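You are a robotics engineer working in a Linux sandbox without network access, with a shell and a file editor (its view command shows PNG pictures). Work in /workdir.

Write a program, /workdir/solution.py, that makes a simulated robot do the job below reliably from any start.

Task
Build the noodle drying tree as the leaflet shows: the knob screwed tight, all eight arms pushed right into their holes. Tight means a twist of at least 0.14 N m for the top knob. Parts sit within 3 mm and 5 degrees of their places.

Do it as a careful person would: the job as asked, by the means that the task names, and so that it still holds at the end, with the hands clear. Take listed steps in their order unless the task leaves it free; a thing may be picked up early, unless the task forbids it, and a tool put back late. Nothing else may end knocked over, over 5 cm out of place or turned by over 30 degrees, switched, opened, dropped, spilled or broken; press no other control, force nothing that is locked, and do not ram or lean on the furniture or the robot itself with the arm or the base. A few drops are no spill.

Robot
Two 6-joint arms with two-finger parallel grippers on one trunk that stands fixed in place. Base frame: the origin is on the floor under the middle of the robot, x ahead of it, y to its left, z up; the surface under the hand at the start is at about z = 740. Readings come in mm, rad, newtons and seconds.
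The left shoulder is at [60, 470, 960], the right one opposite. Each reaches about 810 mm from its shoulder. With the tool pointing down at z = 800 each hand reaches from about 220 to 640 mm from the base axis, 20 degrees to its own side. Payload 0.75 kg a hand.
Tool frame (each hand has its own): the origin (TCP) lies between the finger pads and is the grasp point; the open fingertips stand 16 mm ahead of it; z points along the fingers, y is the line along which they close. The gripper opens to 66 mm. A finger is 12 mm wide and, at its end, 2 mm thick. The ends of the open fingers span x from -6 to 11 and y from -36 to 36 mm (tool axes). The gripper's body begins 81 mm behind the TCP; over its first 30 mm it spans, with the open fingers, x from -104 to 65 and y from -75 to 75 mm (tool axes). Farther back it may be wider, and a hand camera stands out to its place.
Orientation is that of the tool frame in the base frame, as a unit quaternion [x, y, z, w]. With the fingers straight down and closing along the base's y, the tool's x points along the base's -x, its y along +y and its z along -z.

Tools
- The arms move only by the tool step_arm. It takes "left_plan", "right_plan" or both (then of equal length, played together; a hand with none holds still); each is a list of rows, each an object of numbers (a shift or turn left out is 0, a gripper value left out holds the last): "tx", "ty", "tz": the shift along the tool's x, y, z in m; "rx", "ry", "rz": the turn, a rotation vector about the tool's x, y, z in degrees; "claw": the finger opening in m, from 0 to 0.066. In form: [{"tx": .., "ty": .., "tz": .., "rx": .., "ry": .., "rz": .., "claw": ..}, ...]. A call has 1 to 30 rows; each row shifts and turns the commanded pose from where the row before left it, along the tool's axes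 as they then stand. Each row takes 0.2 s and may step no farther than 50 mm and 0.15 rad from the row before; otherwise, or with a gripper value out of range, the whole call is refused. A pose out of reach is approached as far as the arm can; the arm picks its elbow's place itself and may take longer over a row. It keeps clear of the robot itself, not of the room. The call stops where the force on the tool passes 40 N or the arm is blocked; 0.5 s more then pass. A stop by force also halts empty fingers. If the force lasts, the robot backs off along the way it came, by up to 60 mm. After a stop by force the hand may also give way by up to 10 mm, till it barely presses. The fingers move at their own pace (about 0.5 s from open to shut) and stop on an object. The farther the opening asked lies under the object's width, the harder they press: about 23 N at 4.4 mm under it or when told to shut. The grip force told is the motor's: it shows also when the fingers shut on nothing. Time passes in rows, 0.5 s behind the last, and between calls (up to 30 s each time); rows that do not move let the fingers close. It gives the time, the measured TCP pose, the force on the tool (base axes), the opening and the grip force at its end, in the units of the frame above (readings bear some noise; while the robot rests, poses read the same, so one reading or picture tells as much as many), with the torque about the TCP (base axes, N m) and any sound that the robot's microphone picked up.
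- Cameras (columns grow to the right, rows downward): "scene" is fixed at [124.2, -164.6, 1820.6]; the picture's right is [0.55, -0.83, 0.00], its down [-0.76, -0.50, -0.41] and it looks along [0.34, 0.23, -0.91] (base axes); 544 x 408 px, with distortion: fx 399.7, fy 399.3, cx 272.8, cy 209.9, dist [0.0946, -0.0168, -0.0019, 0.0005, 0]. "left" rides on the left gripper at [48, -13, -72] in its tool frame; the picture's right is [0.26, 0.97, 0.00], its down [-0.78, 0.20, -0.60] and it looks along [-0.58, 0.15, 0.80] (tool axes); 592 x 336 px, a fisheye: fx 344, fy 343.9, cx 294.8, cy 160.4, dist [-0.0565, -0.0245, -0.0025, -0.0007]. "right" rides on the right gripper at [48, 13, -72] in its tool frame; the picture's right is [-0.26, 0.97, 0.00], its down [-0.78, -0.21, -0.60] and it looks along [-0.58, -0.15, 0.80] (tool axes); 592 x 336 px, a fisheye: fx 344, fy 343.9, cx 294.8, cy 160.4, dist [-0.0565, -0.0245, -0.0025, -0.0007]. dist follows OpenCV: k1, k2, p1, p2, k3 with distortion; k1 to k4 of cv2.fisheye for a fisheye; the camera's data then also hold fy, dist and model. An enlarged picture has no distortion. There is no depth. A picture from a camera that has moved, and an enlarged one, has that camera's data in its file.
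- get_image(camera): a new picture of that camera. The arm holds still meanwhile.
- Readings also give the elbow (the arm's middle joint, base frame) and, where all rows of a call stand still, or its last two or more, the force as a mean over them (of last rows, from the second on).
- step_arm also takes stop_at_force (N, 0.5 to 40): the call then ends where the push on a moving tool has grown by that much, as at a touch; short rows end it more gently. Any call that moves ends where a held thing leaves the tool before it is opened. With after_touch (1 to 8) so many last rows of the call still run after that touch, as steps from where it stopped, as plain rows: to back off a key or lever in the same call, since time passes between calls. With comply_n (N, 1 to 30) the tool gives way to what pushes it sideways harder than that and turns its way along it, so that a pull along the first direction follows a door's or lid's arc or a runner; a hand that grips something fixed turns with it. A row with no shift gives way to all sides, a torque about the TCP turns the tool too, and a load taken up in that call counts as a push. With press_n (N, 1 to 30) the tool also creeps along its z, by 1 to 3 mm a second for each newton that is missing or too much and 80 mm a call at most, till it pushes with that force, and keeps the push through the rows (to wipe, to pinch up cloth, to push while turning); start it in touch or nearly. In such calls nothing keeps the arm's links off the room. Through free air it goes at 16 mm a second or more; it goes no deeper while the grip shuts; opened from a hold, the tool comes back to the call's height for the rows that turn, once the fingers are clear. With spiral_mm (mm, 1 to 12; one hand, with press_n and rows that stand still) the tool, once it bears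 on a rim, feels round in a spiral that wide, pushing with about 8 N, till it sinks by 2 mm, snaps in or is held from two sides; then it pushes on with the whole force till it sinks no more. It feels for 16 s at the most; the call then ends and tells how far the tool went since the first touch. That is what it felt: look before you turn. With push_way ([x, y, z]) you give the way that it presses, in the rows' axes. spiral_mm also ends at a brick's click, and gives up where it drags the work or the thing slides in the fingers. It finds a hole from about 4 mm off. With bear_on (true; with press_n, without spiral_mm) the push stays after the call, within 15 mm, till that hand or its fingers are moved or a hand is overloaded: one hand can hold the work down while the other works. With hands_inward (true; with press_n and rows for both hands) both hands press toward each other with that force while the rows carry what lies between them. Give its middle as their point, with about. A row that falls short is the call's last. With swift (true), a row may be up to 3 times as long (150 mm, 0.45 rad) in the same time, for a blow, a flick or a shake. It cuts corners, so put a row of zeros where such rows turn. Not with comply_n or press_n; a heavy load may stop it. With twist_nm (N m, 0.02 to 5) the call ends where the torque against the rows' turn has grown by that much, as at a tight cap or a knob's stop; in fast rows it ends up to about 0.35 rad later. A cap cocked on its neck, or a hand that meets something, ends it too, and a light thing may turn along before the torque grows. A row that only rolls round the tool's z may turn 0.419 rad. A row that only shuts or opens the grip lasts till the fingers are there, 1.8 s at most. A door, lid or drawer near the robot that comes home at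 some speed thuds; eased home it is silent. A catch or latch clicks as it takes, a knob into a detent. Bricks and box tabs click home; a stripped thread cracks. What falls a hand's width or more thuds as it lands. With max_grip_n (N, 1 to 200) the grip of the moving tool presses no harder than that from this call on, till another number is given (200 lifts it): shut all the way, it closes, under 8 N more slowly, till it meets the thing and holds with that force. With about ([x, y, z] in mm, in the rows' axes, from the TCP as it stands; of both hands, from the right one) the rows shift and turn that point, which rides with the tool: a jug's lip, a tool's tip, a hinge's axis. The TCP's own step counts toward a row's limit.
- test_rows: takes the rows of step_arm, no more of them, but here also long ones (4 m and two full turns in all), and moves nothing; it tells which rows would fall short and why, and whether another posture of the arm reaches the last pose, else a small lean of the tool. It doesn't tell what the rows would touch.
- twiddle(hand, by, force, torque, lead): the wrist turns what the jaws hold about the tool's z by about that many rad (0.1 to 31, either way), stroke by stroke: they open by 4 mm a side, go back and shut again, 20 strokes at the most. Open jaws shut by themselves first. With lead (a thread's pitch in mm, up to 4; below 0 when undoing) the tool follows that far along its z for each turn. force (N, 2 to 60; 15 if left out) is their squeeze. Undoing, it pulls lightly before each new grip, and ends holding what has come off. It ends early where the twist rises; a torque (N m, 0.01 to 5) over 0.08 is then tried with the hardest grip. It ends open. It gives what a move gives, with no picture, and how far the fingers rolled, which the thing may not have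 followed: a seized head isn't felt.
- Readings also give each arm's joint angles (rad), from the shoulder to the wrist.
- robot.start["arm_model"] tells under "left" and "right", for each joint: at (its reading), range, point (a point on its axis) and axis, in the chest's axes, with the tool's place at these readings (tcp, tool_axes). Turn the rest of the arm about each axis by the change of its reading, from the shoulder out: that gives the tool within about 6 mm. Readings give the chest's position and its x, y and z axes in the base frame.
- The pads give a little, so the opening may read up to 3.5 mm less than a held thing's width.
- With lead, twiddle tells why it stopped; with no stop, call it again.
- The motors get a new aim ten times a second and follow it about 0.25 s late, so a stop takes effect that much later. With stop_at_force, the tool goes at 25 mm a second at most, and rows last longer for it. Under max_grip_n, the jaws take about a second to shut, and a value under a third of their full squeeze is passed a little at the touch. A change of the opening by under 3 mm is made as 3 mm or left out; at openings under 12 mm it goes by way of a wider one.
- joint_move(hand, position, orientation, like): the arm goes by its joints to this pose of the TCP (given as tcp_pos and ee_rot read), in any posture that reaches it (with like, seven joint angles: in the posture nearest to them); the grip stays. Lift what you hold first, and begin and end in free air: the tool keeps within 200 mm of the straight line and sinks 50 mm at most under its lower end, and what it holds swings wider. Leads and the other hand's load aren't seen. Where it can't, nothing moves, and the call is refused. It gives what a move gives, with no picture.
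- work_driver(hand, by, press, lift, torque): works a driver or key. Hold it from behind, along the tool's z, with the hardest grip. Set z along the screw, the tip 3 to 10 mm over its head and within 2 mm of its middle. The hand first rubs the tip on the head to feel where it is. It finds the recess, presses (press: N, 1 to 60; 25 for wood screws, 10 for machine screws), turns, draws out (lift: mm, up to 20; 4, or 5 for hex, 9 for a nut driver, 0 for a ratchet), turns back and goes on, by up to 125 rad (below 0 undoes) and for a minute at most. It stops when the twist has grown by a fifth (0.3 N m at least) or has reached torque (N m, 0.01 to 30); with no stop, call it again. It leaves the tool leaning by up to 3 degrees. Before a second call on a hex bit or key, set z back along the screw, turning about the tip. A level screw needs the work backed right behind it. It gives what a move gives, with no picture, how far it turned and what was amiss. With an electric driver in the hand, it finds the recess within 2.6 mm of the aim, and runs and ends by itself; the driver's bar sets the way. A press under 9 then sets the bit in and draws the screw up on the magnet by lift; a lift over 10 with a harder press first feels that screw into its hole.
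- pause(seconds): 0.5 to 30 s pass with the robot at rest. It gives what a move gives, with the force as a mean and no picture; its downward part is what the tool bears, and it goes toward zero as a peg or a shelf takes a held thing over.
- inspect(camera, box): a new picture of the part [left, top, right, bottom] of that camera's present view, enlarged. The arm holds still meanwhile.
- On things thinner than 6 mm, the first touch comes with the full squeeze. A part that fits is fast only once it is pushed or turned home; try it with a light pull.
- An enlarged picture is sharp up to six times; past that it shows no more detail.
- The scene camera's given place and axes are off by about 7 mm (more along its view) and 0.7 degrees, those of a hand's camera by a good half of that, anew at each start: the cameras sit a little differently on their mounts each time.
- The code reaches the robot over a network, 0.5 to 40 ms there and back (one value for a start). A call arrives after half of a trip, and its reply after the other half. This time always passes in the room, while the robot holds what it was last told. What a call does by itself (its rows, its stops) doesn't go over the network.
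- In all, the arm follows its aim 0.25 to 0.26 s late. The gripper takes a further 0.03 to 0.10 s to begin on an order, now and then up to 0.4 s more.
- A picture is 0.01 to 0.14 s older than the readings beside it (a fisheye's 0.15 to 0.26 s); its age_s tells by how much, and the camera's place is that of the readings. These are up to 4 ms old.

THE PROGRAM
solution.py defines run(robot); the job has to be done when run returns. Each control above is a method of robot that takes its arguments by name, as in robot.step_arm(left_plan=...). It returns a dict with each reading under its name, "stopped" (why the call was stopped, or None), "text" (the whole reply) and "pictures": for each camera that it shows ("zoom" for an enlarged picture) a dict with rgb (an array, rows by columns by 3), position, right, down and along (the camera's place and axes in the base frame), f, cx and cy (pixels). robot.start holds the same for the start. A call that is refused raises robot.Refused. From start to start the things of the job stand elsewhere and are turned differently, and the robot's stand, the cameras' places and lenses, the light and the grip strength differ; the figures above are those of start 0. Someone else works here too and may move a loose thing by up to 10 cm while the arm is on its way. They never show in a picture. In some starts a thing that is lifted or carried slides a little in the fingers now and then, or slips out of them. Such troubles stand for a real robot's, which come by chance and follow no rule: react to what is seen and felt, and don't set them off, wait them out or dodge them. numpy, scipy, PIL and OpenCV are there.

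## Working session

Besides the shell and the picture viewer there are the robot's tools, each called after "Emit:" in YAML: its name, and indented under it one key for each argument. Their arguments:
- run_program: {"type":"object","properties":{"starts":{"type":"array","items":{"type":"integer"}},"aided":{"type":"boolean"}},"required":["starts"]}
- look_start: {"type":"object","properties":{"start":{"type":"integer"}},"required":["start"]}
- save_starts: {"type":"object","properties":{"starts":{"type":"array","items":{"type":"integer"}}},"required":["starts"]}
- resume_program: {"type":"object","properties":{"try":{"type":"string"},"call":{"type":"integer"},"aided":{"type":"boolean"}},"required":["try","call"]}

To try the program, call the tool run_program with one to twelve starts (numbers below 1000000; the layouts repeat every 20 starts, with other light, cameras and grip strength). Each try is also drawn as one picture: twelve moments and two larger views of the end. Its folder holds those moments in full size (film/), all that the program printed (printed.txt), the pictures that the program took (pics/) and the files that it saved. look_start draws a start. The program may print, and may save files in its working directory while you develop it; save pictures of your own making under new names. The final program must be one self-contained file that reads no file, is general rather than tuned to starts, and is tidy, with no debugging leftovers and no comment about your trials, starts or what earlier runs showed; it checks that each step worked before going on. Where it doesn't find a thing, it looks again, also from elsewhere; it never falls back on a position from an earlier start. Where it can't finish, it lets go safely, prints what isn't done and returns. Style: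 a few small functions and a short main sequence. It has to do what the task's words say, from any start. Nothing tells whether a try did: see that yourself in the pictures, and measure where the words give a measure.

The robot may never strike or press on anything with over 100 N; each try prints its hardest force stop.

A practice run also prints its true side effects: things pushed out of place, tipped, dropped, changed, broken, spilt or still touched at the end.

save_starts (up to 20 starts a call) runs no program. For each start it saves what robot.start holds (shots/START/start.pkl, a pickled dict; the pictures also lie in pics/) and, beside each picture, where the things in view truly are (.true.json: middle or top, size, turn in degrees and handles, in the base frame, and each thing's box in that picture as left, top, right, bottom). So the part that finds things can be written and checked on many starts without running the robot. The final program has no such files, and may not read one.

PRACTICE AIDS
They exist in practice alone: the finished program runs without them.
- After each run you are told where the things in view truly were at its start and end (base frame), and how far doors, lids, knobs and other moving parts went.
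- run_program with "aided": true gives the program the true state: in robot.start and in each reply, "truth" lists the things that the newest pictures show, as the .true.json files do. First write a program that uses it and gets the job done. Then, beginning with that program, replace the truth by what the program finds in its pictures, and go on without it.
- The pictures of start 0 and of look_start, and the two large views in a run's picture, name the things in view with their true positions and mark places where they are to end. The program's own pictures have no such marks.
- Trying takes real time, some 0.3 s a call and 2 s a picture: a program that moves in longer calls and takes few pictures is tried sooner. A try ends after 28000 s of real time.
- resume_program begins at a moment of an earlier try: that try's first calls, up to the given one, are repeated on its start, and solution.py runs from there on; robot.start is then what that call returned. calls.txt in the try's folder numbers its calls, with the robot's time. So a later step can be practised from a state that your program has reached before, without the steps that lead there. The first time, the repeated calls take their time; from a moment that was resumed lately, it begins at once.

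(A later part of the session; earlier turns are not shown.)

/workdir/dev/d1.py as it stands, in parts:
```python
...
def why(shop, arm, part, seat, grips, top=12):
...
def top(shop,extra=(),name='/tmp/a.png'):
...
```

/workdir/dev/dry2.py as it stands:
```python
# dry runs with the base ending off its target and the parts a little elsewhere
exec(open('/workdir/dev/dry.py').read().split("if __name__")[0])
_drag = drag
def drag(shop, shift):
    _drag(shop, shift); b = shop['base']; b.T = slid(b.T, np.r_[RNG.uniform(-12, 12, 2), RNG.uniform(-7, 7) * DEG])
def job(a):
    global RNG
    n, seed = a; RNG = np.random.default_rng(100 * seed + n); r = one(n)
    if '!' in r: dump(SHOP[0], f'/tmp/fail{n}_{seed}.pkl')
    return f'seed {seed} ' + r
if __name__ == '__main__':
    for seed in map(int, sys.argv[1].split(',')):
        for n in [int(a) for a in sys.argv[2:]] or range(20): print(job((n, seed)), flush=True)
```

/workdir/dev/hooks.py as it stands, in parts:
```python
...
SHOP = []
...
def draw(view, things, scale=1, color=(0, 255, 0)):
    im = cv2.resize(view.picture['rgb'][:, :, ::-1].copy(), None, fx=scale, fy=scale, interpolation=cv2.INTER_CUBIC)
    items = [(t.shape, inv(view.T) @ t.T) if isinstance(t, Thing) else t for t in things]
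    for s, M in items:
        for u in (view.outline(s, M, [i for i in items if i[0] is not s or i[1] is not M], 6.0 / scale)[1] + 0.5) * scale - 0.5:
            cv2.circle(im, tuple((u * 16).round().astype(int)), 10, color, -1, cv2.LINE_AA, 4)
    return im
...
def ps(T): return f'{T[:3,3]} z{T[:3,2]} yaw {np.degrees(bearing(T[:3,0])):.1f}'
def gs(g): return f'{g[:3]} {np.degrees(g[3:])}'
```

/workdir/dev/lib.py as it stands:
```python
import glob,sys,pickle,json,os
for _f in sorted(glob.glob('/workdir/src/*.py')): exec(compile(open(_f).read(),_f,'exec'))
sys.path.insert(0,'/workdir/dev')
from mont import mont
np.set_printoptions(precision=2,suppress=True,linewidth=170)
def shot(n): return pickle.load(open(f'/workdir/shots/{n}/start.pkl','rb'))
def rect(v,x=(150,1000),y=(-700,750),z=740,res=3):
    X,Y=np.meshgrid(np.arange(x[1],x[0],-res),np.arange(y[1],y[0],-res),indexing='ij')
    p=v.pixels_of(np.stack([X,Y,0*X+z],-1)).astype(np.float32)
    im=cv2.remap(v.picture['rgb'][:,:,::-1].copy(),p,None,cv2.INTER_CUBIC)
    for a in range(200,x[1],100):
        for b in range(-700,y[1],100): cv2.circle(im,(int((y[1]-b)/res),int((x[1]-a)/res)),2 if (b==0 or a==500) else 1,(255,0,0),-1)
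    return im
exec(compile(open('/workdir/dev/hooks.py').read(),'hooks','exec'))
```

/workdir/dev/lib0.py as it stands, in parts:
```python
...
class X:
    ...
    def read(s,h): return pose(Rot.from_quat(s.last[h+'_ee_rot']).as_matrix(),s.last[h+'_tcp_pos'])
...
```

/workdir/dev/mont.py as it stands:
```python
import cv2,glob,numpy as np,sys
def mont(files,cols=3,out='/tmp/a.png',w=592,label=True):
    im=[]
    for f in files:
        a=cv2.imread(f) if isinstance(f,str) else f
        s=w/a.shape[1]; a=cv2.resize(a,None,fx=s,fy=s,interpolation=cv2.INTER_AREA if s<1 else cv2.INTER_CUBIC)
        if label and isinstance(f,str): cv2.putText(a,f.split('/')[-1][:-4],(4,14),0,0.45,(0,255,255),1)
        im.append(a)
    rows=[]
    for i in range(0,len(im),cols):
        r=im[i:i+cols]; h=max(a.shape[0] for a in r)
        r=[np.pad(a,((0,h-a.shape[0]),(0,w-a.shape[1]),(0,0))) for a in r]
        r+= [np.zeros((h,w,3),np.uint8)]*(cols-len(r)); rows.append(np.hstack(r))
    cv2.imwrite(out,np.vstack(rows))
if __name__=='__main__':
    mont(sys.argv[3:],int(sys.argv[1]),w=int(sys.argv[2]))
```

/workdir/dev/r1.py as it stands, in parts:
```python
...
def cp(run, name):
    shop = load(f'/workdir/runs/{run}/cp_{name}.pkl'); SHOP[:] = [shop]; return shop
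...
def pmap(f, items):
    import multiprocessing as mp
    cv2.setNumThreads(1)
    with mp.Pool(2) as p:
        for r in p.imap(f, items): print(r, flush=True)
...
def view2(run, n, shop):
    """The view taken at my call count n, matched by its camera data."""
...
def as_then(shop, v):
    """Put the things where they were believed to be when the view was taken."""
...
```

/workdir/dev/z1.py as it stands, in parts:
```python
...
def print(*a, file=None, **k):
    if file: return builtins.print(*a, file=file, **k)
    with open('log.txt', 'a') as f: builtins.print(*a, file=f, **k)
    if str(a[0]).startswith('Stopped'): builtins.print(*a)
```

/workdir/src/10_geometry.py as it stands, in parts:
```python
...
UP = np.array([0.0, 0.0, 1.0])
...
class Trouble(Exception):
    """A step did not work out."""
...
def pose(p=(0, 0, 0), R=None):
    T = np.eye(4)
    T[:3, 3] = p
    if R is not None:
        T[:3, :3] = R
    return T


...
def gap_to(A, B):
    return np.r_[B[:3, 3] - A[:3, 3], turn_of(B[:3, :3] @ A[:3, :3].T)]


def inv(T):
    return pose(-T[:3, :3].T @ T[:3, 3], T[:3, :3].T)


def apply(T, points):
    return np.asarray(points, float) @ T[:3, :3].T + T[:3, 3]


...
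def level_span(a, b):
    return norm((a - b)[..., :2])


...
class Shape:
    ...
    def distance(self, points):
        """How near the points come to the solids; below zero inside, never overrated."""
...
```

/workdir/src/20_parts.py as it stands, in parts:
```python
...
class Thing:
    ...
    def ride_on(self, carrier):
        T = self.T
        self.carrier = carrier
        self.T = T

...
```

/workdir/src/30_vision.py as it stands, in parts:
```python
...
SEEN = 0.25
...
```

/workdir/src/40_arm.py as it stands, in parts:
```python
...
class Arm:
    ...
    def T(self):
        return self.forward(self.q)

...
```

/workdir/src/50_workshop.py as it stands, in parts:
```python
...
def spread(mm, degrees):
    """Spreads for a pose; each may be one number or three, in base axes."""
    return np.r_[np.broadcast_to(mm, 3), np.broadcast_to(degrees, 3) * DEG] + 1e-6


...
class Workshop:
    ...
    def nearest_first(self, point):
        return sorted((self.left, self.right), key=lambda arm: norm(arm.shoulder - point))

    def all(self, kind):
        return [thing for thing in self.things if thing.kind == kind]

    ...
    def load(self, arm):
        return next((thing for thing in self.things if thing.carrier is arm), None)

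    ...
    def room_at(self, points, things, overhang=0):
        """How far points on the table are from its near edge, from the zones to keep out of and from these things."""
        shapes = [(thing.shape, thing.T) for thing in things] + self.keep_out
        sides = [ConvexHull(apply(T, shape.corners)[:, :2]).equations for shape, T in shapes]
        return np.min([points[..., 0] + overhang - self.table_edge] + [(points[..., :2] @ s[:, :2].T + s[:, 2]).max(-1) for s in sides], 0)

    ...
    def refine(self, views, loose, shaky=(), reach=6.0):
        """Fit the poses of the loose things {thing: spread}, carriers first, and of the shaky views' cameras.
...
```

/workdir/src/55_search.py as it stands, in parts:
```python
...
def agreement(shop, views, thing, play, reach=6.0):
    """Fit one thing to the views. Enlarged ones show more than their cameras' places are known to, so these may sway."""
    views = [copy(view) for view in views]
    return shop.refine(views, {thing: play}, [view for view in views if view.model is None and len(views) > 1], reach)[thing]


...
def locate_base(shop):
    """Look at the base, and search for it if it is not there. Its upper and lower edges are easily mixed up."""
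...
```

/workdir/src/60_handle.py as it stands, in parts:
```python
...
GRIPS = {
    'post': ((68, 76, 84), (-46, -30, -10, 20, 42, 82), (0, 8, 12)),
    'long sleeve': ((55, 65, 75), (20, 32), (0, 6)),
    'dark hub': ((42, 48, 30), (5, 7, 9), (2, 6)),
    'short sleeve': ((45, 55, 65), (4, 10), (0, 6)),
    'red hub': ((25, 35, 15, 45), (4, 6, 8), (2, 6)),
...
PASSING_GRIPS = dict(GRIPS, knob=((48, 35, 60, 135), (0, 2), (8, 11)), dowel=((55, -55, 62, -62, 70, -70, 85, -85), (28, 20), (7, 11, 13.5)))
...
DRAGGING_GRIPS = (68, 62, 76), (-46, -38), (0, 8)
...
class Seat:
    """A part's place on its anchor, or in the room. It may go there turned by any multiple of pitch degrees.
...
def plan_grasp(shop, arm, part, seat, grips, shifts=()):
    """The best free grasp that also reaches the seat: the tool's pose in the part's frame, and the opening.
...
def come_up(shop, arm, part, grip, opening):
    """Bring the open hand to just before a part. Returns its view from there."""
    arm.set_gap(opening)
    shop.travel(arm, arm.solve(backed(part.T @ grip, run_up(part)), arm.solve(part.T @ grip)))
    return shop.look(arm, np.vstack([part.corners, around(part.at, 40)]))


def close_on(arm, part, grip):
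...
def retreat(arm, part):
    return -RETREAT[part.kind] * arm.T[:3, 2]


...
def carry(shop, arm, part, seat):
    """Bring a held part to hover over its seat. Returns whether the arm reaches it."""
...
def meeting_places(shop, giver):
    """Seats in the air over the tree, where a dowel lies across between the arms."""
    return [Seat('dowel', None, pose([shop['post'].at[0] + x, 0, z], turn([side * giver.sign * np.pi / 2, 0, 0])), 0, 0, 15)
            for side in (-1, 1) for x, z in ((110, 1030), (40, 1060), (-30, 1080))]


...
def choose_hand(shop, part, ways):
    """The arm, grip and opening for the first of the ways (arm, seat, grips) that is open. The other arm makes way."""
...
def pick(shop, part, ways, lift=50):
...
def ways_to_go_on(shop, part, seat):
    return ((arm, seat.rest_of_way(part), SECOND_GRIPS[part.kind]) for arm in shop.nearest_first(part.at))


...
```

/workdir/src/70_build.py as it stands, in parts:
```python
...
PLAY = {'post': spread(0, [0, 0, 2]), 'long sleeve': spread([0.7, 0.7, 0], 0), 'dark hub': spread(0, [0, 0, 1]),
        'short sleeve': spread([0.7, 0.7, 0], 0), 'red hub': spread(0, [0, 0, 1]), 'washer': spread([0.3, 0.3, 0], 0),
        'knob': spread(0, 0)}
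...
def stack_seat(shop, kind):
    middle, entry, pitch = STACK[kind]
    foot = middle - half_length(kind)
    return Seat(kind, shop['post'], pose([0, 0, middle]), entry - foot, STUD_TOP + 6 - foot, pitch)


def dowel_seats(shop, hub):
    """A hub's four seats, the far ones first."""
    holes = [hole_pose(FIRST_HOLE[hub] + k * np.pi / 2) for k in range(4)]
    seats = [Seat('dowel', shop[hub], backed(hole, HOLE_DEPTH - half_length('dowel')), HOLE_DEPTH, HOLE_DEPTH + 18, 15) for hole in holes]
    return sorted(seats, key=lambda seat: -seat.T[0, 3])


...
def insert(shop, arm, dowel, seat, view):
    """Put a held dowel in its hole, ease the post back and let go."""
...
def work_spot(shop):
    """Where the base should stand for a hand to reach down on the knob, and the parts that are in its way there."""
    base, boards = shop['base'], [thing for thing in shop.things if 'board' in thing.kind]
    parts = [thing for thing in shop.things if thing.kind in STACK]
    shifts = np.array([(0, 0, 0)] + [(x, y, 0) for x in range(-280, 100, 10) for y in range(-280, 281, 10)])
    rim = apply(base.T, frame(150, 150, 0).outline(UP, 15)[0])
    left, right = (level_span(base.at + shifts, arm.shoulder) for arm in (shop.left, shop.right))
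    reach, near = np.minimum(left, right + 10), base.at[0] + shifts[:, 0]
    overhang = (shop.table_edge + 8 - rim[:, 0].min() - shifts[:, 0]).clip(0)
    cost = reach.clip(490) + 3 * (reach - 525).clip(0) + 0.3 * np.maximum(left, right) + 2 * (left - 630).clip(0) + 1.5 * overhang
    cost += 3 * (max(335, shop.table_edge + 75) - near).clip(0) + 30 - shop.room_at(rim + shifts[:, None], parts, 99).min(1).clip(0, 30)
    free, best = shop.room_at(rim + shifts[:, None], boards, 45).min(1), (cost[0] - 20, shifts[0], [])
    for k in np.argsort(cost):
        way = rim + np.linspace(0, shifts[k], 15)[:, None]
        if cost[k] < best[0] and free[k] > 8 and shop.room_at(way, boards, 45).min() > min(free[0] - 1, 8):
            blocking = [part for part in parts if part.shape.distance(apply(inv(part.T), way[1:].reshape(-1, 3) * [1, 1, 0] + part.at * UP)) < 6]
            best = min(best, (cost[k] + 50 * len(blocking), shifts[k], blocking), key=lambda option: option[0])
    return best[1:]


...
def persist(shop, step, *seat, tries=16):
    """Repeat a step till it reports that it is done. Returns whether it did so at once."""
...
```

```bash
cd /workdir; cat dev/r1.py; cat dev/dry.py; grep -h -A3 "take post" runs/099_*/log.txt | grep -B1 -A2 "h -4[26]\|h -38" | grep -v "^--" | head -70
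```

```text
# helpers for looking at a finished run
exec(open('/workdir/dev/lib.py').read())
from PIL import Image
def cp(run, name):
    shop = load(f'/workdir/runs/{run}/cp_{name}.pkl'); SHOP[:] = [shop]; return shop
def pictures(run):
    calls = [int(l.split()[0]) for l in open(f'/workdir/runs/{run}/calls.txt') if l.split()[-1] in ('inspect', 'get_image')]
    files = sorted((f for f in glob.glob(f'/workdir/runs/{run}/pics/*.json') if 'true' not in f and not os.path.basename(f).startswith('000')), key=lambda f: int(os.path.basename(f).split('_')[0]))
    return dict(zip(calls[-len(files):], files))
def view(run, n, shop):
    f = pictures(run)[n]; pic = json.load(open(f)); pic['rgb'] = np.array(Image.open(f[:-4] + 'png').convert('RGB')); v = View(pic)
    meta = f'/workdir/runs/{run}/views/{n:04d}.pkl'
    if os.path.exists(meta):
        m = load(meta); v.arm = getattr(shop, m['side']); v.angles, v.gap, v.beside = m['angles'], m['gap'], m['beside']; v.then = m['things']
    else:
        L = []
        with open(f'/workdir/runs/{run}/leads.pkl', 'rb') as fh:
            try:
                while True: L.append(pickle.load(fh))
            except EOFError: pass
        last = [l for l in L if l['n'] < n][-1]; a = v.arm = getattr(shop, last['side'])
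        v.angles = min(a.postures(a.mount @ pose(-a.shoulder) @ v.told @ inv(a.told_camera)), key=lambda q: norm(q - last['q'])); v.gap = 25; v.beside = []
    v.poses = {t: t.T @ inv(t.place) for t in shop.things}
    return placed(v)
def pmap(f, items):
    import multiprocessing as mp
    cv2.setNumThreads(1)
    with mp.Pool(2) as p:
        for r in p.imap(f, items): print(r, flush=True)
def up(im, k=1): return cv2.resize(np.ascontiguousarray(im.transpose(1,0,2)[::-1,::-1]),None,fx=k,fy=k,interpolation=cv2.INTER_CUBIC)
def planim(P): return up((cv2.cvtColor(P.colours/LAB_WEIGHTS,cv2.COLOR_Lab2BGR)*255).astype(np.uint8))
def grey(m): return up(np.repeat(np.uint8(np.clip(m,0,1)*255)[...,None],3,2))
_PICS = {}
def view2(run, n, shop):
    """The view taken at my call count n, matched by its camera data."""
    if run not in _PICS: _PICS[run] = [(f, json.load(open(f))) for f in sorted(glob.glob(f'/workdir/runs/{run}/pics/*.json')) if 'true' not in f]
    m = load(f'/workdir/runs/{run}/views/{n:04d}.pkl')
    hits = [(f, p) for f, p in _PICS[run] if 'position' in p and norm(np.subtract(p['position'], m['position'])) < 0.02 and abs(p['f'] - m['f']) < 0.02]
    hits.sort(key=lambda h: int(os.path.basename(h[0]).split('_')[0]))
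    earlier = sum(1 for k in range(n - 40, n) if os.path.exists(g := f'/workdir/runs/{run}/views/{k:04d}.pkl') and (o := load(g))['position'] == m['position'] and o['f'] == m['f'])
    f, pic = hits[min(earlier, len(hits) - 1)]; pic = dict(pic); pic['rgb'] = np.array(Image.open(f[:-4] + 'png').convert('RGB')); v = View(pic)
    v.arm = getattr(shop, m['side']); v.angles, v.gap, v.beside, v.then = m['angles'], m['gap'], m['beside'], m['things']
    v.poses = {t: t.T @ inv(t.place) for t in shop.things}
    return placed(v)
def as_then(shop, v):
    """Put the things where they were believed to be when the view was taken."""
    for t, (k, T) in zip(shop.things, v.then):
        assert t.kind == k
    order = sorted(zip(shop.things, v.then), key=lambda p: sum(p[0].rides_on(o) for o in shop.things))
    for t, (k, T) in order:
        if isinstance(t.carrier, Arm): t.carrier = None
        t.T = T
# kinematic dry run of the build on the surveyed layouts
import os; os.environ['OPENBLAS_NUM_THREADS']='1'
exec(open('/workdir/dev/r1.py').read())
LOG=[]; V=int(os.environ.get('V',0))
def log(s):
    LOG.append(s)
    if V: sys.stdout.write(s+'\n')
_Q,_G=Arm.q,Arm.gap
def real(run,c):
    shop=load(f'/workdir/runs/{run}/cp_{c}.pkl'); SHOP[:]=[shop]
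    shop.moves=shop.rows=shop.looks=shop.swings=shop.strokes=0; shop.check=True; shop.takes=[]
    for a in shop.left,shop.right: a._q=_Q.fget(a); a._gap=float(a.readings[a.side+'_finger_gap'])
    return shop
Arm.q=property(lambda a:a._q); Arm.gap=property(lambda a:a._gap)
def _follow(a,path,learn=1.0):
    shop=SHOP[0]; shop.moves+=1; shop.rows+=len(path)
    if len(path)>0 and shop.check:
        room=Room(shop,a,[t for t in shop.things if level_span(t.at,a.forward(path[-1])[:3,3])<80 and abs(t.at[2]-a.forward(path[-1])[2,3])<80 and t.kind in KIT or level_span(t.at,a.T[:3,3])<80 and abs(t.at[2]-a.T[2,3])<80 and t.kind in KIT])
        c=min(room.clearance(q,a.gap) for q in list(path[::3])+[path[-1]])
        if c<0.5: log(f'!clear {a.side} {c:.1f} in {[f.name for f in traceback.extract_stack()[-5:-1]]}')
    a._q=path[-1]
Arm.follow=_follow
def _swing(a,q): a._q=q; SHOP[0].swings+=1
Arm.swing=_swing; Arm.relax=lambda a:None
def _roll(a,to,step=0.4,**o):
    a._q=np.r_[a._q[:5],to]; a.command=a._q
    if o: SHOP[0].strokes+=1; return SHOP[0].strokes>6
Arm.roll=_roll
def _gap(a,g,**o):
    if g==0 and traceback.extract_stack()[-2].name!='steadying':
        t=min((t for t in SHOP[0].things if t.kind in KIT),key=lambda t:t.shape.distance(apply(inv(t.T),[a.T[:3,3]+5*a.T[:3,2]])))
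        g=WIDTHS[t.kind]-1.5
    a._gap=min(g,66)
Arm.set_gap=_gap; Arm.play=lambda a,rows,**o:None
_R=Arm.reading; Arm.reading=lambda a,n:np.array([0,0,0.3]) if n=='moment' else _R(a,n)
class FV: model=None
def tighten(arm,knob): return True
def likeliest(shop,views,part,poses,play,reach=6): part.T=poses[12 if part.kind=='base' else 1 if part.kind=='dowel' or traceback.extract_stack()[-2].name=='start_knob' else -1 if part.kind=='knob' and not part.carrier.kind=='x' and SHOP[0].strokes==0 else 0]; return 1
def _look(shop,arm,points=None):
    v=FV(); v.arm=arm; v.points=points; v.T=v.told=arm.T@arm.camera; shop.looks+=1
    if points is not None: Lens(arm.picture).window(apply(inv(v.T),points))
    return v
Workshop.look=_look
Workshop.refine=lambda shop,views,loose,shaky=(),reach=6.0:{t:1.0 for t in loose}
def spot(shop,views,kind,poses,least):
    t=Thing(kind,poses[0]); shop.things.append(t); return t
def guesses(*a): return []
def survey(shop): return True
_take,_put,_hand,_ws=take,put_down,hand_over,work_spot
def take(shop,arm,part,grip,opening):
    log(f'take {part.kind} {arm.side} lean {np.degrees(np.arccos(-grip[2,2])):.0f} h {grip[2,3]:.0f} open {opening} cpu {time.process_time():.0f}'); shop.takes.append(arm.side[0]+part.kind[:2]); return _take(shop,arm,part,grip,opening)
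def work_spot(shop):
    r=_ws(shop); s=r[0]+shop['base'].at; log(f'spot {shop["base"].at} -> {s} L {level_span(s,shop.left.shoulder):.0f} R {level_span(s,shop.right.shoulder):.0f} {[t.kind for t in r[1]]}'); return r
_pp=pressing_pose
def pressing_pose(shop,arm,*a):
    T,q=_pp(shop,arm,*a); shop.takes.append(f'({np.degrees(np.arccos(-T[2,2])):.0f}/{np.degrees(wrap(bearing(T[:3,2])-bearing(T[:3,3]-arm.shoulder))):.0f}/{strain(q):.1f})'); return T,q
_rec=recover
def recover(shop,*a):
    tb=traceback.extract_tb(sys.exc_info()[2]); log('!  at '+'>'.join(f.name for f in tb[1:]))
    if os.environ.get('STOP'): raise Hopeless('stop')
    _rec(shop,*a)
_see=see_in_hub
def see_in_hub(shop,arm,dowel,seat):
    _see(shop,arm,dowel,seat); dowel.seen=getattr(dowel,'seen',0)+1
    if dowel.seen==2 and os.environ.get('REPAIR'): dowel.T=backed(dowel.T,-4)
def one(n):
    global print
    LOG.clear(); t0=time.process_time()
    shop=load(f'/tmp/sur{n}.pkl')[0]; SHOP[:]=[shop]
    shop.moves=shop.rows=shop.looks=shop.swings=shop.strokes=0; shop.check=True; shop.takes=[]
    for a in shop.left,shop.right: a._q=a.rest.copy(); a._gap=66.
    for t in shop.things: t.entered=False; t.attempts=0; t.taken_from=None
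    D=np.mean([t.at for t in shop.all('dowel')],0)-shop['base'].at; th=load(f'/tmp/sur{n}.pkl')[5]; D-=np.mean([t.at for t in th if t.kind=='dowel'],0)-[t.at for t in th if t.kind=='base'][0]
    if norm(D)>8: LOG.append(f'!dowels off {D}')
    if n==17: shop['washer'].T=lifted(shop['washer'].T,7.7)
    if os.environ.get('PRE'): exec(os.environ['PRE'])
    _print=print; print=lambda *a,**k: (LOG.append('!'+str(a[0])), V and _print(*a,**k))
    try:
        for step in build(shop): log('done '+step)
        clear_hands(shop)
    except Exception as e:
        LOG.append('!!'+(repr(e) if isinstance(e,Hopeless) else traceback.format_exc()))
    print=_print
    dump(shop,f'/tmp/dry{n}.pkl')
    import collections
    bad=collections.Counter(l for l in LOG if l[0]=='!')
    return f'{n}: cpu {time.process_time()-t0:.0f} moves {shop.moves} looks {shop.looks} swings {shop.swings} {" ".join(shop.takes)} last: {[l for l in LOG if l[:4]=="done"][-1:]}\n   '+[l for l in LOG+['spot'] if l[:4]=='spot'][0]+''.join(f'\n   {c}x {l}' for l,c in bad.items())
if __name__=='__main__': pmap(one,[int(a) for a in sys.argv[1:]] or range(20))
[169 t316 c47] take post left lean 68 h -42 open 30 at [563.49  56.85 862.57]
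       fit take post 0.90 d [ 0.51  0.07 -0.  ] [ 0.03  0.02 -1.89]
     gap 12.9 miss [-1.61  0.    0.61] [ 0.62  0.73 -0.15]
[192 t361 c50] take post left lean 68 h -42 open 30 at [429.28  87.09 863.05]
       fit take post 0.75 d [-10.08   1.29  -0.03] [-0.07 -0.34  4.37]
Trying again: the post has moved.
[212 t400 c55] take post left lean 68 h -42 open 30 at [428.31  87.26 863.34]
       fit take post 0.77 d [-9.06  1.12 -0.03] [-0.06 -0.3   4.33]
Trying again: the post has moved.
[232 t440 c61] take post left lean 68 h -42 open 30 at [428.42  87.56 863.4 ]
       fit take post 0.75 d [-9.27  0.91 -0.03] [-0.07 -0.3   4.37]
Trying again: the post has moved.
[252 t479 c66] take post left lean 68 h -42 open 30 at [428.46  87.55 863.29]
       fit take post 0.78 d [-9.68  0.94 -0.03] [-0.05 -0.33  4.86]
Trying again: the post has moved.
[272 t519 c71] take post left lean 68 h -42 open 30 at [428.4   87.41 863.23]
       fit take post 0.78 d [-8.8   1.24 -0.03] [-0.07 -0.28  4.02]
Trying again: the post has moved.
[292 t558 c77] take post left lean 68 h -42 open 30 at [428.57  87.24 863.31]
       fit take post 0.77 d [-9.18  1.28 -0.03] [-0.08 -0.3   4.24]
Trying again: the post has moved.
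[312 t597 c82] take post left lean 68 h -42 open 30 at [428.24  87.28 863.41]
       fit take post 0.76 d [-9.04  1.17 -0.03] [-0.05 -0.3   4.48]
Trying again: the post has moved.
[332 t636 c88] take post left lean 68 h -42 open 30 at [428.37  87.52 863.43]
       fit take post 0.78 d [-8.92  0.96 -0.03] [-0.09 -0.29  4.26]
Trying again: the post has moved.
[352 t676 c93] take post left lean 68 h -42 open 30 at [428.56  87.46 863.56]
       fit take post 0.77 d [-9.16  1.04 -0.03] [-0.08 -0.29  4.27]
Trying again: the post has moved.
[372 t716 c99] take post left lean 68 h -42 open 30 at [428.38  87.37 863.44]
       fit take post 0.76 d [-9.29  1.2  -0.03] [-0.08 -0.31  4.55]
Trying again: the post has moved.
[392 t755 c104] take post left lean 68 h -42 open 30 at [428.42  87.46 863.51]
       fit take post 0.77 d [-9.24  0.82 -0.03] [-0.06 -0.31  4.3 ]
Trying again: the post has moved.
[412 t795 c110] take post left lean 68 h -42 open 30 at [428.67  87.42 863.43]
       fit take post 0.76 d [-9.76  0.87 -0.03] [-0.07 -0.32  4.72]
Trying again: the post has moved.
[432 t834 c115] take post left lean 68 h -42 open 30 at [428.48  87.56 863.51]
       fit take post 0.76 d [-9.35  0.8  -0.03] [-0.05 -0.31  4.36]
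Trying again: the post has moved.
[452 t873 c120] take post left lean 68 h -42 open 30 at [428.29  87.4  863.57]
       fit take post 0.77 d [-9.38  0.99 -0.03] [-0.06 -0.32  4.66]
Trying again: the post has moved.
[472 t912 c125] take post left lean 68 h -42 open 30 at [428.54  87.59 863.47]
       fit take post 0.78 d [-9.1   0.84 -0.03] [-0.06 -0.3   4.32]
Trying again: the post has moved.
[162 t317 c46] take post right lean 68 h -42 open 30 at [471.07 -37.92 863.01]
       fit take post 0.71 d [-0.35 -0.08  0.04] [ 0.   -0.23  0.72]
     gap 12.7 miss [-0.01  0.    0.11] [ 1.43  0.56 -0.16]
[164 t310 c44] take post left lean 68 h -42 open 30 at [480.21  84.17 862.62]
       fit take post 0.77 d [ 0.05 -1.17  0.36] [0.02 0.02 3.06]
     gap 12.6 miss [-0.36  0.    0.08] [-1.16  0.07  0.44]
[165 t313 c45] take post right lean 68 h -42 open 30 at [491.27 -69.75 862.52]
       fit take post 0.62 d [-0.43 -0.6  -0.93] [-0.07 -0.05 -1.29]
     gap 12.5 miss [-0.66 -0.   -0.69] [ 0.67 -0.   -0.28]
[166 t321 c46] take post left lean 68 h -42 open 30 at [510.67  65.28 862.5 ]
       fit take post 0.72 d [-0.26 -0.97  1.38] [-0.1  -0.21  4.04]
     gap 12.6 miss [0.09 0.   0.89] [-0.54  0.94  0.2 ]
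[163 t309 c45] take post right lean 68 h -42 open 30 at [579.6   -7.18 862.17]
       fit take post 0.85 d [-1.84 -0.01  1.41] [ 0.03 -0.29  2.19]
     gap 12.7 miss [-0.83 -0.   -0.1 ] [1.32 0.65 0.11]
[164 t315 c45] take post right lean 68 h -42 open 30 at [496.25 -93.44 863.  ]
       fit take post 0.74 d [-1.05 -0.81  1.53] [ 0.2  -0.01  1.18]
     gap 12.8 miss [-1.12  0.    0.26] [0.06 0.9  0.06]
[170 t311 c42] take post left lean 68 h -42 open 30 at [452.21  22.32 862.98]
       fit take post 0.87 d [-1.46  0.42 -1.34] [ 0.05 -0.07 -0.14]
     gap 12.7 miss [-1.13  0.    0.97] [0.25 1.15 0.21]
[165 t315 c46] take post left lean 68 h -42 open 30 at [501.04  37.32 862.59]
```

```bash
cd /workdir; cat > /tmp/e1.py <<'EOF'
import sys; sys.path.insert(0,'dev'); from sub import sub
sub('70', '''def push_home(shop, dowel, seat):
    """Take a dowel that stands out of its hole, and push it in."""
    arm, grip, opening = choose_hand(shop, dowel, ways_to_go_on(shop, dowel, seat))
    dowel.ride_on(shop['base'])
    view = come_up(shop, arm, dowel, grip, opening)
    if shop.refine([view], {shop['base']: spread([3, 3, 2], 0), dowel: spread(0.5, 1)}, reach=8)[dowel] < SEEN:
        raise Trouble('the dowel is no longer where it was')
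    with''', '''def reach_for(shop, part, ways, sway, play):
    """Bring a hand up to a part of the tree, and see where that stands. Returns the arm and its grip."""
    arm, grip, opening = choose_hand(shop, part, ways)
    part.ride_on(shop['base'])
    view = come_up(shop, arm, part, grip, opening)
    if shop.refine([view], {shop['base']: sway, part: play}, reach=8)[part] < SEEN:
        raise Trouble(f'the {part.kind} is no longer where it was')
    return arm, grip


def push_home(shop, dowel, seat):
    """Take a dowel that stands out of its hole, and push it in."""
    arm, grip = reach_for(shop, dowel, ways_to_go_on(shop, dowel, seat), spread([3, 3, 2], 0), spread(0.5, 1))
    with''')
sub('70', '''    place, seat = post.place, Seat('post', None, pose(shift) @ post.T, 0, 0, 360)
    try:
        arm = pick(shop, post, ((arm, seat, DRAGGING_GRIPS) for arm in shop.nearest_first(seat.T[:3, 3])), lift=0)
    finally:
        post.carrier, post.place = base, place
    start, goal''', '''    place, seat = post.place, Seat('post', None, pose(shift) @ post.T, 0, 0, 360)
    ways = ((arm, seat, DRAGGING_GRIPS) for arm in shop.nearest_first(seat.T[:3, 3]))
    arm, grip = reach_for(shop, post, ways, spread([2, 2, 0.5], [0, 0, 1]), PLAY['post'])
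    close_on(arm, post, grip)
    post.carrier, post.place = base, place
    start, goal''')
sub('70', '''    persist(shop, move_tree)
''', '''    with suppress(Hopeless):
        persist(shop, move_tree, tries=8)
''')
EOF
python3 /tmp/e1.py; cat dev/lib.py | head -20
cat > dev/t23.py <<'EOF'
import os; os.environ['OPENBLAS_NUM_THREADS']='1'
exec(open('/workdir/dev/r1.py').read())
import re
def job(a):
    run, n = a
    cps = sorted(int(os.path.basename(f)[4:-4]) for f in glob.glob(f'/workdir/runs/{run}/cp_c[0-9]*.pkl'))
    c = max(k for k in cps if k <= n)
    vs = sorted(int(os.path.basename(f)[:4]) for f in glob.glob(f'/workdir/runs/{run}/views/*.pkl')); k = min(k for k in vs if k > n)
    out = f'{run} {n} view {k}'
    for mode in (0, 1):
        shop = cp(run, f'c{c}'); v = view2(run, k, shop)
        if len(v.then) != len(shop.things): return out + ' skip'
        as_then(shop, v); post = shop['post']; T = post.T
        if mode == 0: r = agreement(shop, [v], post, spread([4, 4, 3], [0.7, 0.7, 5]), 8)
        else: r = shop.refine([v], {shop['base']: spread([2, 2, 0.5], [0, 0, 1]), post: PLAY['post']}, reach=8); r = (round(r[post],2), round(r[shop['base']],2))
        out += f' | {r} {gs(gap_to(T, post.T))}'
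        if mode: cv2.imwrite(f'/tmp/dg_{run}_{n}.jpg', draw(v, [shop['base'], post]))
    return out
J = []
for f in sorted(glob.glob('/workdir/runs/099_*/log.txt')):
    J += [(f.split('/')[-2], int(m)) for m in re.findall(r'\[(\d+) t\d+ c\d+\] take post \w+ lean \d+ h -4[26]', open(f).read())][:3]
pmap(job, J)
EOF
python3 dev/t23.py
```

```text
import glob,sys,pickle,json,os
for _f in sorted(glob.glob('/workdir/src/*.py')): exec(compile(open(_f).read(),_f,'exec'))
sys.path.insert(0,'/workdir/dev')
from mont import mont
np.set_printoptions(precision=2,suppress=True,linewidth=170)
def shot(n): return pickle.load(open(f'/workdir/shots/{n}/start.pkl','rb'))
def rect(v,x=(150,1000),y=(-700,750),z=740,res=3):
    X,Y=np.meshgrid(np.arange(x[1],x[0],-res),np.arange(y[1],y[0],-res),indexing='ij')
    p=v.pixels_of(np.stack([X,Y,0*X+z],-1)).astype(np.float32)
    im=cv2.remap(v.picture['rgb'][:,:,::-1].copy(),p,None,cv2.INTER_CUBIC)
    for a in range(200,x[1],100):
        for b in range(-700,y[1],100): cv2.circle(im,(int((y[1]-b)/res),int((x[1]-a)/res)),2 if (b==0 or a==500) else 1,(255,0,0),-1)
    return im
exec(compile(open('/workdir/dev/hooks.py').read(),'hooks','exec'))
099_start120 169 view 176 | 0.8975778019679113 [ 0.51  0.07 -0.  ] [ 0.03  0.02 -1.89] | (np.float64(0.87), np.float64(0.84)) [-0.38  0.18 -0.62] [ 0.   -0.   -1.41]
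099_start120 192 view 199 | 0.7453416881164161 [-10.08   1.29  -0.03] [-0.07 -0.34  4.37] | (np.float64(0.74), np.float64(0.82)) [-1.14  0.48 -0.64] [ 0.    0.   -1.05]
099_start120 212 view 219 | 0.7697333415251467 [-9.06  1.12 -0.03] [-0.06 -0.3   4.33] | (np.float64(0.75), np.float64(0.82)) [-0.39  0.33 -0.9 ] [-0.   -0.   -0.82]
099_start122 162 view 169 | 0.7143486138556957 [-0.35 -0.08  0.04] [ 0.   -0.23  0.72] | (np.float64(0.64), np.float64(0.71)) [0.02 0.45 0.45] [0.   0.   0.29]
099_start124 164 view 171 | 0.7690361419051417 [ 0.05 -1.17  0.36] [0.02 0.02 3.06] | (np.float64(0.66), np.float64(0.79)) [-1.   -0.15 -0.46] [ 0.   -0.   -1.05]
099_start125 165 view 172 | 0.6208266356978163 [-0.43 -0.6  -0.93] [-0.07 -0.05 -1.29] | (np.float64(0.62), np.float64(0.76)) [-0.26 -0.3  -1.01] [-0.   -0.   -0.83]
099_start126 166 view 173 | 0.7185331858135587 [-0.26 -0.97  1.38] [-0.1  -0.21  4.04] | (np.float64(0.66), np.float64(0.78)) [-1.25  0.02  0.02] [-0.    0.   -0.88]
099_start127 163 view 170 | 0.8470743272360637 [-1.84 -0.01  1.41] [ 0.03 -0.29  2.19] | (np.float64(0.59), np.float64(0.81)) [-1.28  0.03  0.46] [-0.   -0.   -0.62]
099_start128 164 view 171 | 0.7401474627439724 [-1.05 -0.81  1.53] [ 0.2  -0.01  1.18] | (np.float64(0.7), np.float64(0.67)) [-0.8   0.15  1.1 ] [-0.    0.   -0.23]
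099_start130 170 view 177 | 0.8685087127960943 [-1.46  0.42 -1.34] [ 0.05 -0.07 -0.14] | (np.float64(0.82), np.float64(0.77)) [-0.92 -0.11 -1.  ] [-0.   -0.   -0.08]
099_start133 165 view 172 | 0.735937670832583 [-1.3   2.22 -2.29] [-0.01 -0.25  1.77] | (np.float64(0.58), np.float64(0.72)) [-1.01 -0.08  0.12] [-0.    0.    0.82]
099_start134 164 view 171 | 0.6745318190657265 [-4.56 -0.82 -4.29] [0.06 0.09 1.98] | (np.float64(0.54), np.float64(0.73)) [-1.54 -1.46 -1.16] [0.   0.   1.31]
099_start136 166 view 173 | 0.740798568140759 [-3.41  1.01 -2.96] [0.02 0.02 1.34] | (np.float64(0.62), np.float64(0.81)) [-0.84 -0.21 -0.44] [0.   0.   0.55]
099_start136 192 view 199 | 0.7159876712544572 [-3.11  1.   -3.08] [0.03 0.02 1.46] | (np.float64(0.62), np.float64(0.8)) [-0.76 -0.23 -0.78] [-0.    0.    0.55]
099_start138 164 view 171 | 0.7362731024321235 [-4.18  1.81 -2.57] [ 0.07 -0.07  2.62] | (np.float64(0.56), np.float64(0.79)) [-0.72  0.3   0.65] [ 0.   -0.    1.22]
```

```bash
cd /workdir; cat > /tmp/e2.py <<'EOF'
import sys; sys.path.insert(0,'dev'); from sub import sub
sub('70', '''    with suppress(Hopeless):
        persist(shop, move_tree, tries=8)
''', '''    persist(shop, move_tree)
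''')
sub('70', '''Returns whether it stands there."""
    locate_base(shop)
    shift, blocking = work_spot(shop)
''', '''Returns whether it is to stay where it is."""
    locate_base(shop)
    shop['base'].attempts += 1
    shift, blocking = work_spot(shop) if shop['base'].attempts < 10 else (np.zeros(3), [])
''')
EOF
python3 /tmp/e2.py
cat > /tmp/f1.py <<'EOF'
exec(open('/workdir/dev/d1.py').read())
ims=[]
for f in ('16_1','16_3'):
    shop=load(f'/tmp/fail{f}.pkl'); SHOP[:]=[shop]
    print(f, 'base', ps(shop['base'].T), 'knob', ps(shop['knob'].T), 'edge', shop.table_edge)
    seat=stack_seat(shop,'knob')
    for arm in shop.left, shop.right:
        why(shop,arm,shop['knob'],seat,GRIPS['knob'],3)
        why(shop,arm,shop['knob'],seat,PASSING_GRIPS['knob'],5)
    ims.append(top(shop))
cv2.imwrite('/tmp/a.png', cv2.resize(np.vstack(ims),None,fx=0.7,fy=0.7,interpolation=cv2.INTER_AREA))
EOF
python3 /tmp/f1.py
```

```text
16_1 base [383.28  67.36 756.  ] z[-0. -0.  1.] yaw 65.9 knob [305.93 111.81 754.08] z[0.29 0.96 0.  ] yaw 163.1 edge 282.0
left knob [305.93 111.81 754.08] options 0 reachable 0
left knob [305.93 111.81 754.08] options 168 reachable 144
   lean 48 h 2 d 11 az 0 flip 0 clear -6.0 path -7.1 seatings 14 [7.3, 7.5, 7.5, 7.5]
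   lean 48 h 0 d 11 az 0 flip 0 clear -6.5 path -7.4 seatings 14 [5.7, 5.6, 5.6, 5.6]
   lean 48 h 2 d 8 az 0 flip 0 clear -7.1 path -7.4 seatings 14 [5.6, 5.8, 6.0, 5.6]
   lean 60 h 2 d 11 az 0 flip 0 clear -4.5 path -7.4 seatings 13 [7.9, 8.2, 8.0, 8.0]
   lean 48 h 2 d 11 az 345 flip 0 clear -7.5 path -4.6 seatings 14 [7.3, 7.5, 7.5, 7.5]
right knob [305.93 111.81 754.08] options 0 reachable 0
right knob [305.93 111.81 754.08] options 168 reachable 36
   lean 135 h 0 d 11 az 0 flip 0 clear -7.6 path -8.4 seatings 6 [-9.7, -9.9, -8.1, -10.3]
   lean 135 h 2 d 11 az 0 flip 0 clear -8.1 path -8.4 seatings 6 [-8.7, -9.0, -9.2, -9.5]
   lean 135 h 0 d 8 az 0 flip 0 clear -8.7 path -8.0 seatings 6 [-9.3, -9.5, -8.8, -9.1]
   lean 135 h 2 d 8 az 0 flip 0 clear -9.2 path -8.0 seatings 6 [-10.3, -10.9, -9.2, -9.9]
   lean 135 h 2 d 8 az 15 flip 0 clear -9.6 path -10.1 seatings 6 [-10.3, -10.9, -9.2, -9.9]
16_3 base [390.73  67.54 756.  ] z[-0. -0.  1.] yaw 67.5 knob [305.93 111.81 754.08] z[0.29 0.96 0.  ] yaw 163.1 edge 282.0
left knob [305.93 111.81 754.08] options 0 reachable 0
left knob [305.93 111.81 754.08] options 168 reachable 144
   lean 48 h 2 d 11 az 330 flip 0 clear -2.2 path 0.9 seatings 13 [7.3, 7.5, 7.5, 7.5]
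   lean 48 h 0 d 11 az 330 flip 0 clear -2.2 path 0.3 seatings 13 [5.7, 5.6, 5.6, 5.6]
   lean 60 h 2 d 11 az 0 flip 0 clear -3.9 path -3.1 seatings 13 [7.9, 8.2, 8.0, 8.0]
   lean 60 h 0 d 11 az 0 flip 0 clear -3.9 path -3.0 seatings 13 [6.5, 6.2, 6.2, 6.2]
   lean 60 h 0 d 8 az 0 flip 0 clear -3.9 path -3.1 seatings 13 [4.8, 4.8, 4.8, 5.0]
right knob [305.93 111.81 754.08] options 0 reachable 0
right knob [305.93 111.81 754.08] options 168 reachable 36
   lean 135 h 2 d 11 az 0 flip 0 clear -6.9 path -2.9 seatings 6 [-9.0, -8.7, -9.5, -9.2]
   lean 135 h 0 d 11 az 0 flip 0 clear -7.7 path -3.2 seatings 6 [-9.9, -9.7, -10.3, -8.1]
   lean 135 h 2 d 8 az 0 flip 0 clear -7.9 path -3.2 seatings 6 [-10.9, -10.3, -9.9, -9.2]
   lean 135 h 0 d 8 az 0 flip 0 clear -8.8 path -4.0 seatings 6 [-9.5, -9.3, -9.1, -8.8]
   lean 135 h 0 d 8 az 15 flip 0 clear -10.2 path -6.4 seatings 6 [-9.5, -9.3, -9.1, -8.8]
```

View /tmp/a.png

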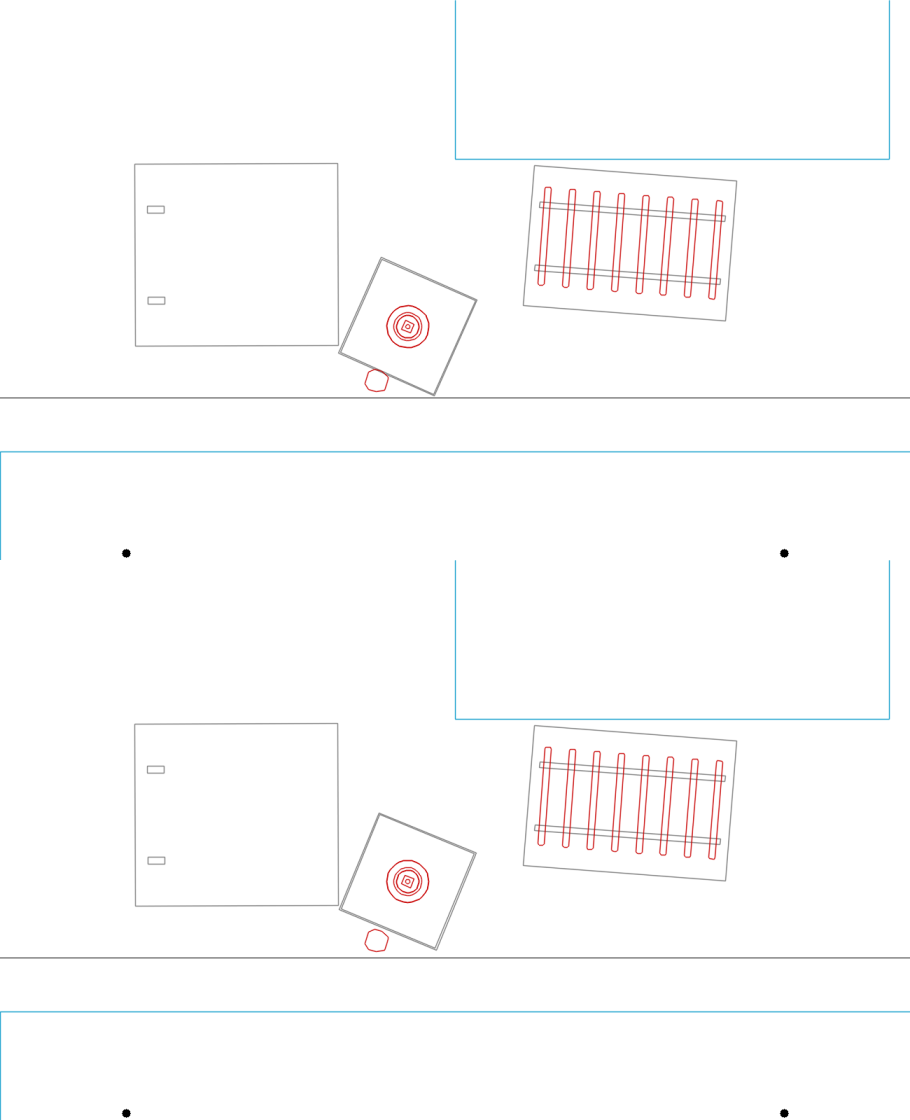

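```bash
cd /workdir; cat > /tmp/e3.py <<'EOF'
import sys; sys.path.insert(0,'dev'); from sub import sub
sub('70', '''    cost += 3 * (max(335, shop.table_edge + 75) - near).clip(0) + 30 - shop.room_at(rim + shifts[:, None], parts, 99).min(1).clip(0, 30)
''', '''    cost += 3 * (max(335, shop.table_edge + 75) - near).clip(0) - 3 * shop.room_at(rim + shifts[:, None], parts, 99).min(1).clip(0, 25)
''')
EOF
python3 /tmp/e3.py
STOP=1 python3 dev/dry2.py 1,3 16 > /tmp/o1.txt 2>&1 &
cat > /tmp/f2.py <<'EOF'
exec(open('/workdir/dev/d1.py').read())
shop=load('/tmp/fail17_1.pkl'); SHOP[:]=[shop]
print('base', ps(shop['base'].T), 'post', ps(shop['post'].T))
for a in shop.left, shop.right: print(a.side, shop.load(a) and shop.load(a).kind, a.q, a.T[:3,3], level_span(a.shoulder, shop['base'].at))
for t in shop.all('dowel'): print(ps(t.T), t.carrier and getattr(t.carrier,'kind',None))
top(shop)
EOF
python3 /tmp/f2.py; wait; cat /tmp/o1.txt
```

```text
base [413.31  86.44 756.  ] z[-0.  0.  1.] yaw 88.8 post [413.31  86.44 862.5 ] z[-0.  0.  1.] yaw -1.2
left None [-0.7 -0.5  2.2  0.   1.2  0. ] [ 253.81  636.02 1021.63] 521.4823966095922
right dowel [-1.32  0.49  1.31 -1.79 -1.28 -0.15] [ 372.6    -4.39 1082.85] 659.1325657062335
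[ 561.39 -321.21  763.21] z[ 1.    0.06 -0.  ] yaw 93.5 None
[ 559.14 -286.25  763.38] z[ 1.    0.06 -0.  ] yaw 93.5 None
[ 557.54 -251.15  763.33] z[ 1.    0.06 -0.  ] yaw 93.3 None
[ 555.12 -216.17  763.54] z[ 1.    0.06 -0.  ] yaw -86.6 None
[ 553.88 -181.16  763.05] z[ 1.    0.06 -0.  ] yaw 93.4 None
[ 552.33 -146.27  762.87] z[ 1.    0.06 -0.  ] yaw -86.7 None
[ 550.09 -111.21  763.06] z[ 1.    0.06 -0.  ] yaw 93.4 None
[ 383.31    0.   1080.  ] z[-0.  1.  0.] yaw -0.0 None
seed 1 16: cpu 72 moves 143 looks 52 swings 64 lpo llo lda lsh lre lwa last: ['done washer']
   spot [501.14  38.31 756.  ] -> [391.14  58.31 756.  ] L 528 R 624 []
   1x !Trying again: no hand can take the knob.
   1x !  at mount>fetch>pick>choose_hand
   1x !!Hopeless('stop')
seed 3 16: cpu 26 moves 160 looks 58 swings 70 lpo llo lda lsh lre lwa lkn last: ['done washer']
   spot [501.14  38.31 756.  ] -> [391.14  58.31 756.  ] L 528 R 624 []
   1x !Trying again: no hand can take the knob.
   1x !  at mount>fetch>pick>choose_hand
   1x !!Hopeless('stop')
```

```bash
cd /workdir; cat > /tmp/e4.py <<'EOF'
import sys; sys.path.insert(0,'dev'); from sub import sub
sub('70', '''    cost += 3 * (max(335, shop.table_edge + 75) - near).clip(0) - 3 * shop.room_at(rim + shifts[:, None], parts, 99).min(1).clip(0, 25)
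''', '''    cost += 3 * (max(335, shop.table_edge + 75) - near).clip(0) + 30 - shop.room_at(rim + shifts[:, None], parts, 99).min(1).clip(0, 30)
''')
sub('70', '''            blocking = [part for part in parts if part.shape.distance(apply(inv(part.T), way[1:].reshape(-1, 3) * [1, 1, 0] + part.at * UP)) < 6]
''', '''            blocking = [part for part in parts if shop.room_at(way[1:], [part], 99).min() < 6 or shop.room_at(way[-1], [part], 99).min() < 18]
''')
EOF
python3 /tmp/e4.py
STOP=1 python3 dev/dry2.py 1,3,4 16 > /tmp/o1.txt 2>&1 &
cat > /tmp/f2.py <<'EOF'
exec(open('/workdir/dev/d1.py').read())
shop=load('/tmp/fail17_1.pkl'); SHOP[:]=[shop]
giver=shop.right; taker=shop.left; part=shop.load(giver)
seat=dowel_seats(shop,'dark hub')[0]
print('seat', ps(seat.T))
for meeting in meeting_places(shop,giver):
    ok=carry(shop,giver,part,meeting); print('meeting', meeting.T[:3,3], meeting.T[:3,2], ok)
    if ok:
        print('  plan', plan_grasp(shop,taker,part,seat,GRIPS['dowel'],[retreat(giver,part)]) is not None)
        why(shop,taker,part,seat,GRIPS['dowel'],4)
EOF
python3 /tmp/f2.py; wait; cat /tmp/o1.txt
```

```text
seat [495.29  84.72 884.  ] z[ 1.   -0.02  0.  ] yaw -50.8
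meeting [ 523.31    0.   1030.  ] [ 0. -1.  0.] True
  plan False
left dowel [ 523.31    0.   1030.  ] options 1584 reachable 314
   lean 60 h 50 d 11 az 75 flip 1 clear -25.7 path -23.1 seatings 0 []
   lean -60 h 50 d 11 az 255 flip 1 clear -25.7 path -23.1 seatings 0 []
   lean -60 h 35 d 7 az 255 flip 1 clear -25.8 path -25.1 seatings 0 []
   lean 60 h 35 d 7 az 75 flip 1 clear -25.8 path -25.9 seatings 0 []
meeting [ 453.31    0.   1060.  ] [ 0. -1.  0.] True
  plan False
left dowel [ 453.31   -0.   1060.  ] options 1584 reachable 401
   lean -60 h 35 d 14 az 270 flip 1 clear -12.5 path -7.3 seatings 0 []
   lean -60 h 50 d 14 az 270 flip 1 clear -12.8 path -3.0 seatings 0 []
   lean 60 h 50 d 14 az 90 flip 1 clear -12.8 path -3.0 seatings 0 []
   lean -60 h 50 d 11 az 270 flip 1 clear -13.4 path -5.4 seatings 0 []
meeting [ 383.31    0.   1080.  ] [ 0. -1.  0.] True
  plan False
left dowel [ 383.31    0.   1080.  ] options 1584 reachable 500
   lean -60 h 35 d 14 az 270 flip 1 clear -12.5 path -7.3 seatings 0 []
   lean 60 h 50 d 14 az 90 flip 1 clear -12.8 path -3.0 seatings 0 []
   lean -60 h 50 d 14 az 270 flip 1 clear -12.8 path -3.0 seatings 0 []
   lean 60 h 50 d 11 az 90 flip 1 clear -13.4 path -5.4 seatings 0 []
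meeting [ 523.31    0.   1030.  ] [0. 1. 0.] True
  plan False
left dowel [ 523.31   -0.   1030.  ] options 1584 reachable 314
   lean 60 h 50 d 14 az 30 flip 0 clear 7.5 path 12.2 seatings 0 []
   lean -60 h 50 d 14 az 210 flip 0 clear 7.0 path 12.2 seatings 0 []
   lean -60 h 50 d 11 az 210 flip 0 clear 5.0 path 11.7 seatings 0 []
   lean 60 h 50 d 11 az 30 flip 0 clear 5.0 path 11.7 seatings 0 []
meeting [ 453.31    0.   1060.  ] [0. 1. 0.] True
  plan False
left dowel [ 453.31    0.   1060.  ] options 1584 reachable 401
   lean -60 h 50 d 14 az 225 flip 0 clear 16.6 path 23.3 seatings 0 []
   lean -60 h 50 d 11 az 225 flip 0 clear 15.3 path 22.2 seatings 0 []
   lean 60 h 50 d 14 az 45 flip 0 clear 13.6 path 18.3 seatings 0 []
   lean -60 h 50 d 7 az 225 flip 0 clear 13.3 path 20.2 seatings 0 []
meeting [ 383.31    0.   1080.  ] [0. 1. 0.] True
  plan False
left dowel [ 383.31    0.   1080.  ] options 1584 reachable 500
   lean -60 h 50 d 14 az 240 flip 0 clear 18.9 path 24.3 seatings 0 []
   lean -60 h 50 d 11 az 240 flip 0 clear 17.7 path 24.0 seatings 0 []
   lean -60 h 50 d 14 az 225 flip 0 clear 16.6 path 23.3 seatings 0 []
   lean -60 h 50 d 7 az 240 flip 0 clear 15.7 path 21.2 seatings 0 []
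seed 1 16: cpu 70 moves 145 looks 52 swings 66 lpo llo lda lsh lre lwa last: ['done washer']
   spot [501.14  38.31 756.  ] -> [401.14  58.31 756.  ] L 535 R 629 []
   1x !Trying again: no hand can take the knob.
   1x !  at mount>fetch>pick>choose_hand
   1x !!Hopeless('stop')
seed 3 16: cpu 52 moves 427 looks 190 swings 193 lpo llo lda lsh lre lwa lkn lkn rdo rdo ldo rdo rdo rdo ldo rdo rdo ldo (35/0/0.4) rdo (35/-0/0.3) last: ['done last check of the arms']
   spot [501.14  38.31 756.  ] -> [401.14  58.31 756.  ] L 535 R 629 []
seed 4 16: cpu 59 moves 419 looks 186 swings 195 lpo llo lda lsh lre lwa lkn lkn rdo rdo ldo rdo rdo rdo ldo rdo rdo ldo (35/0/0.4) rdo (35/-0/0.3) last: ['done last check of the arms']
   spot [501.14  38.31 756.  ] -> [401.14  58.31 756.  ] L 535 R 629 []
```

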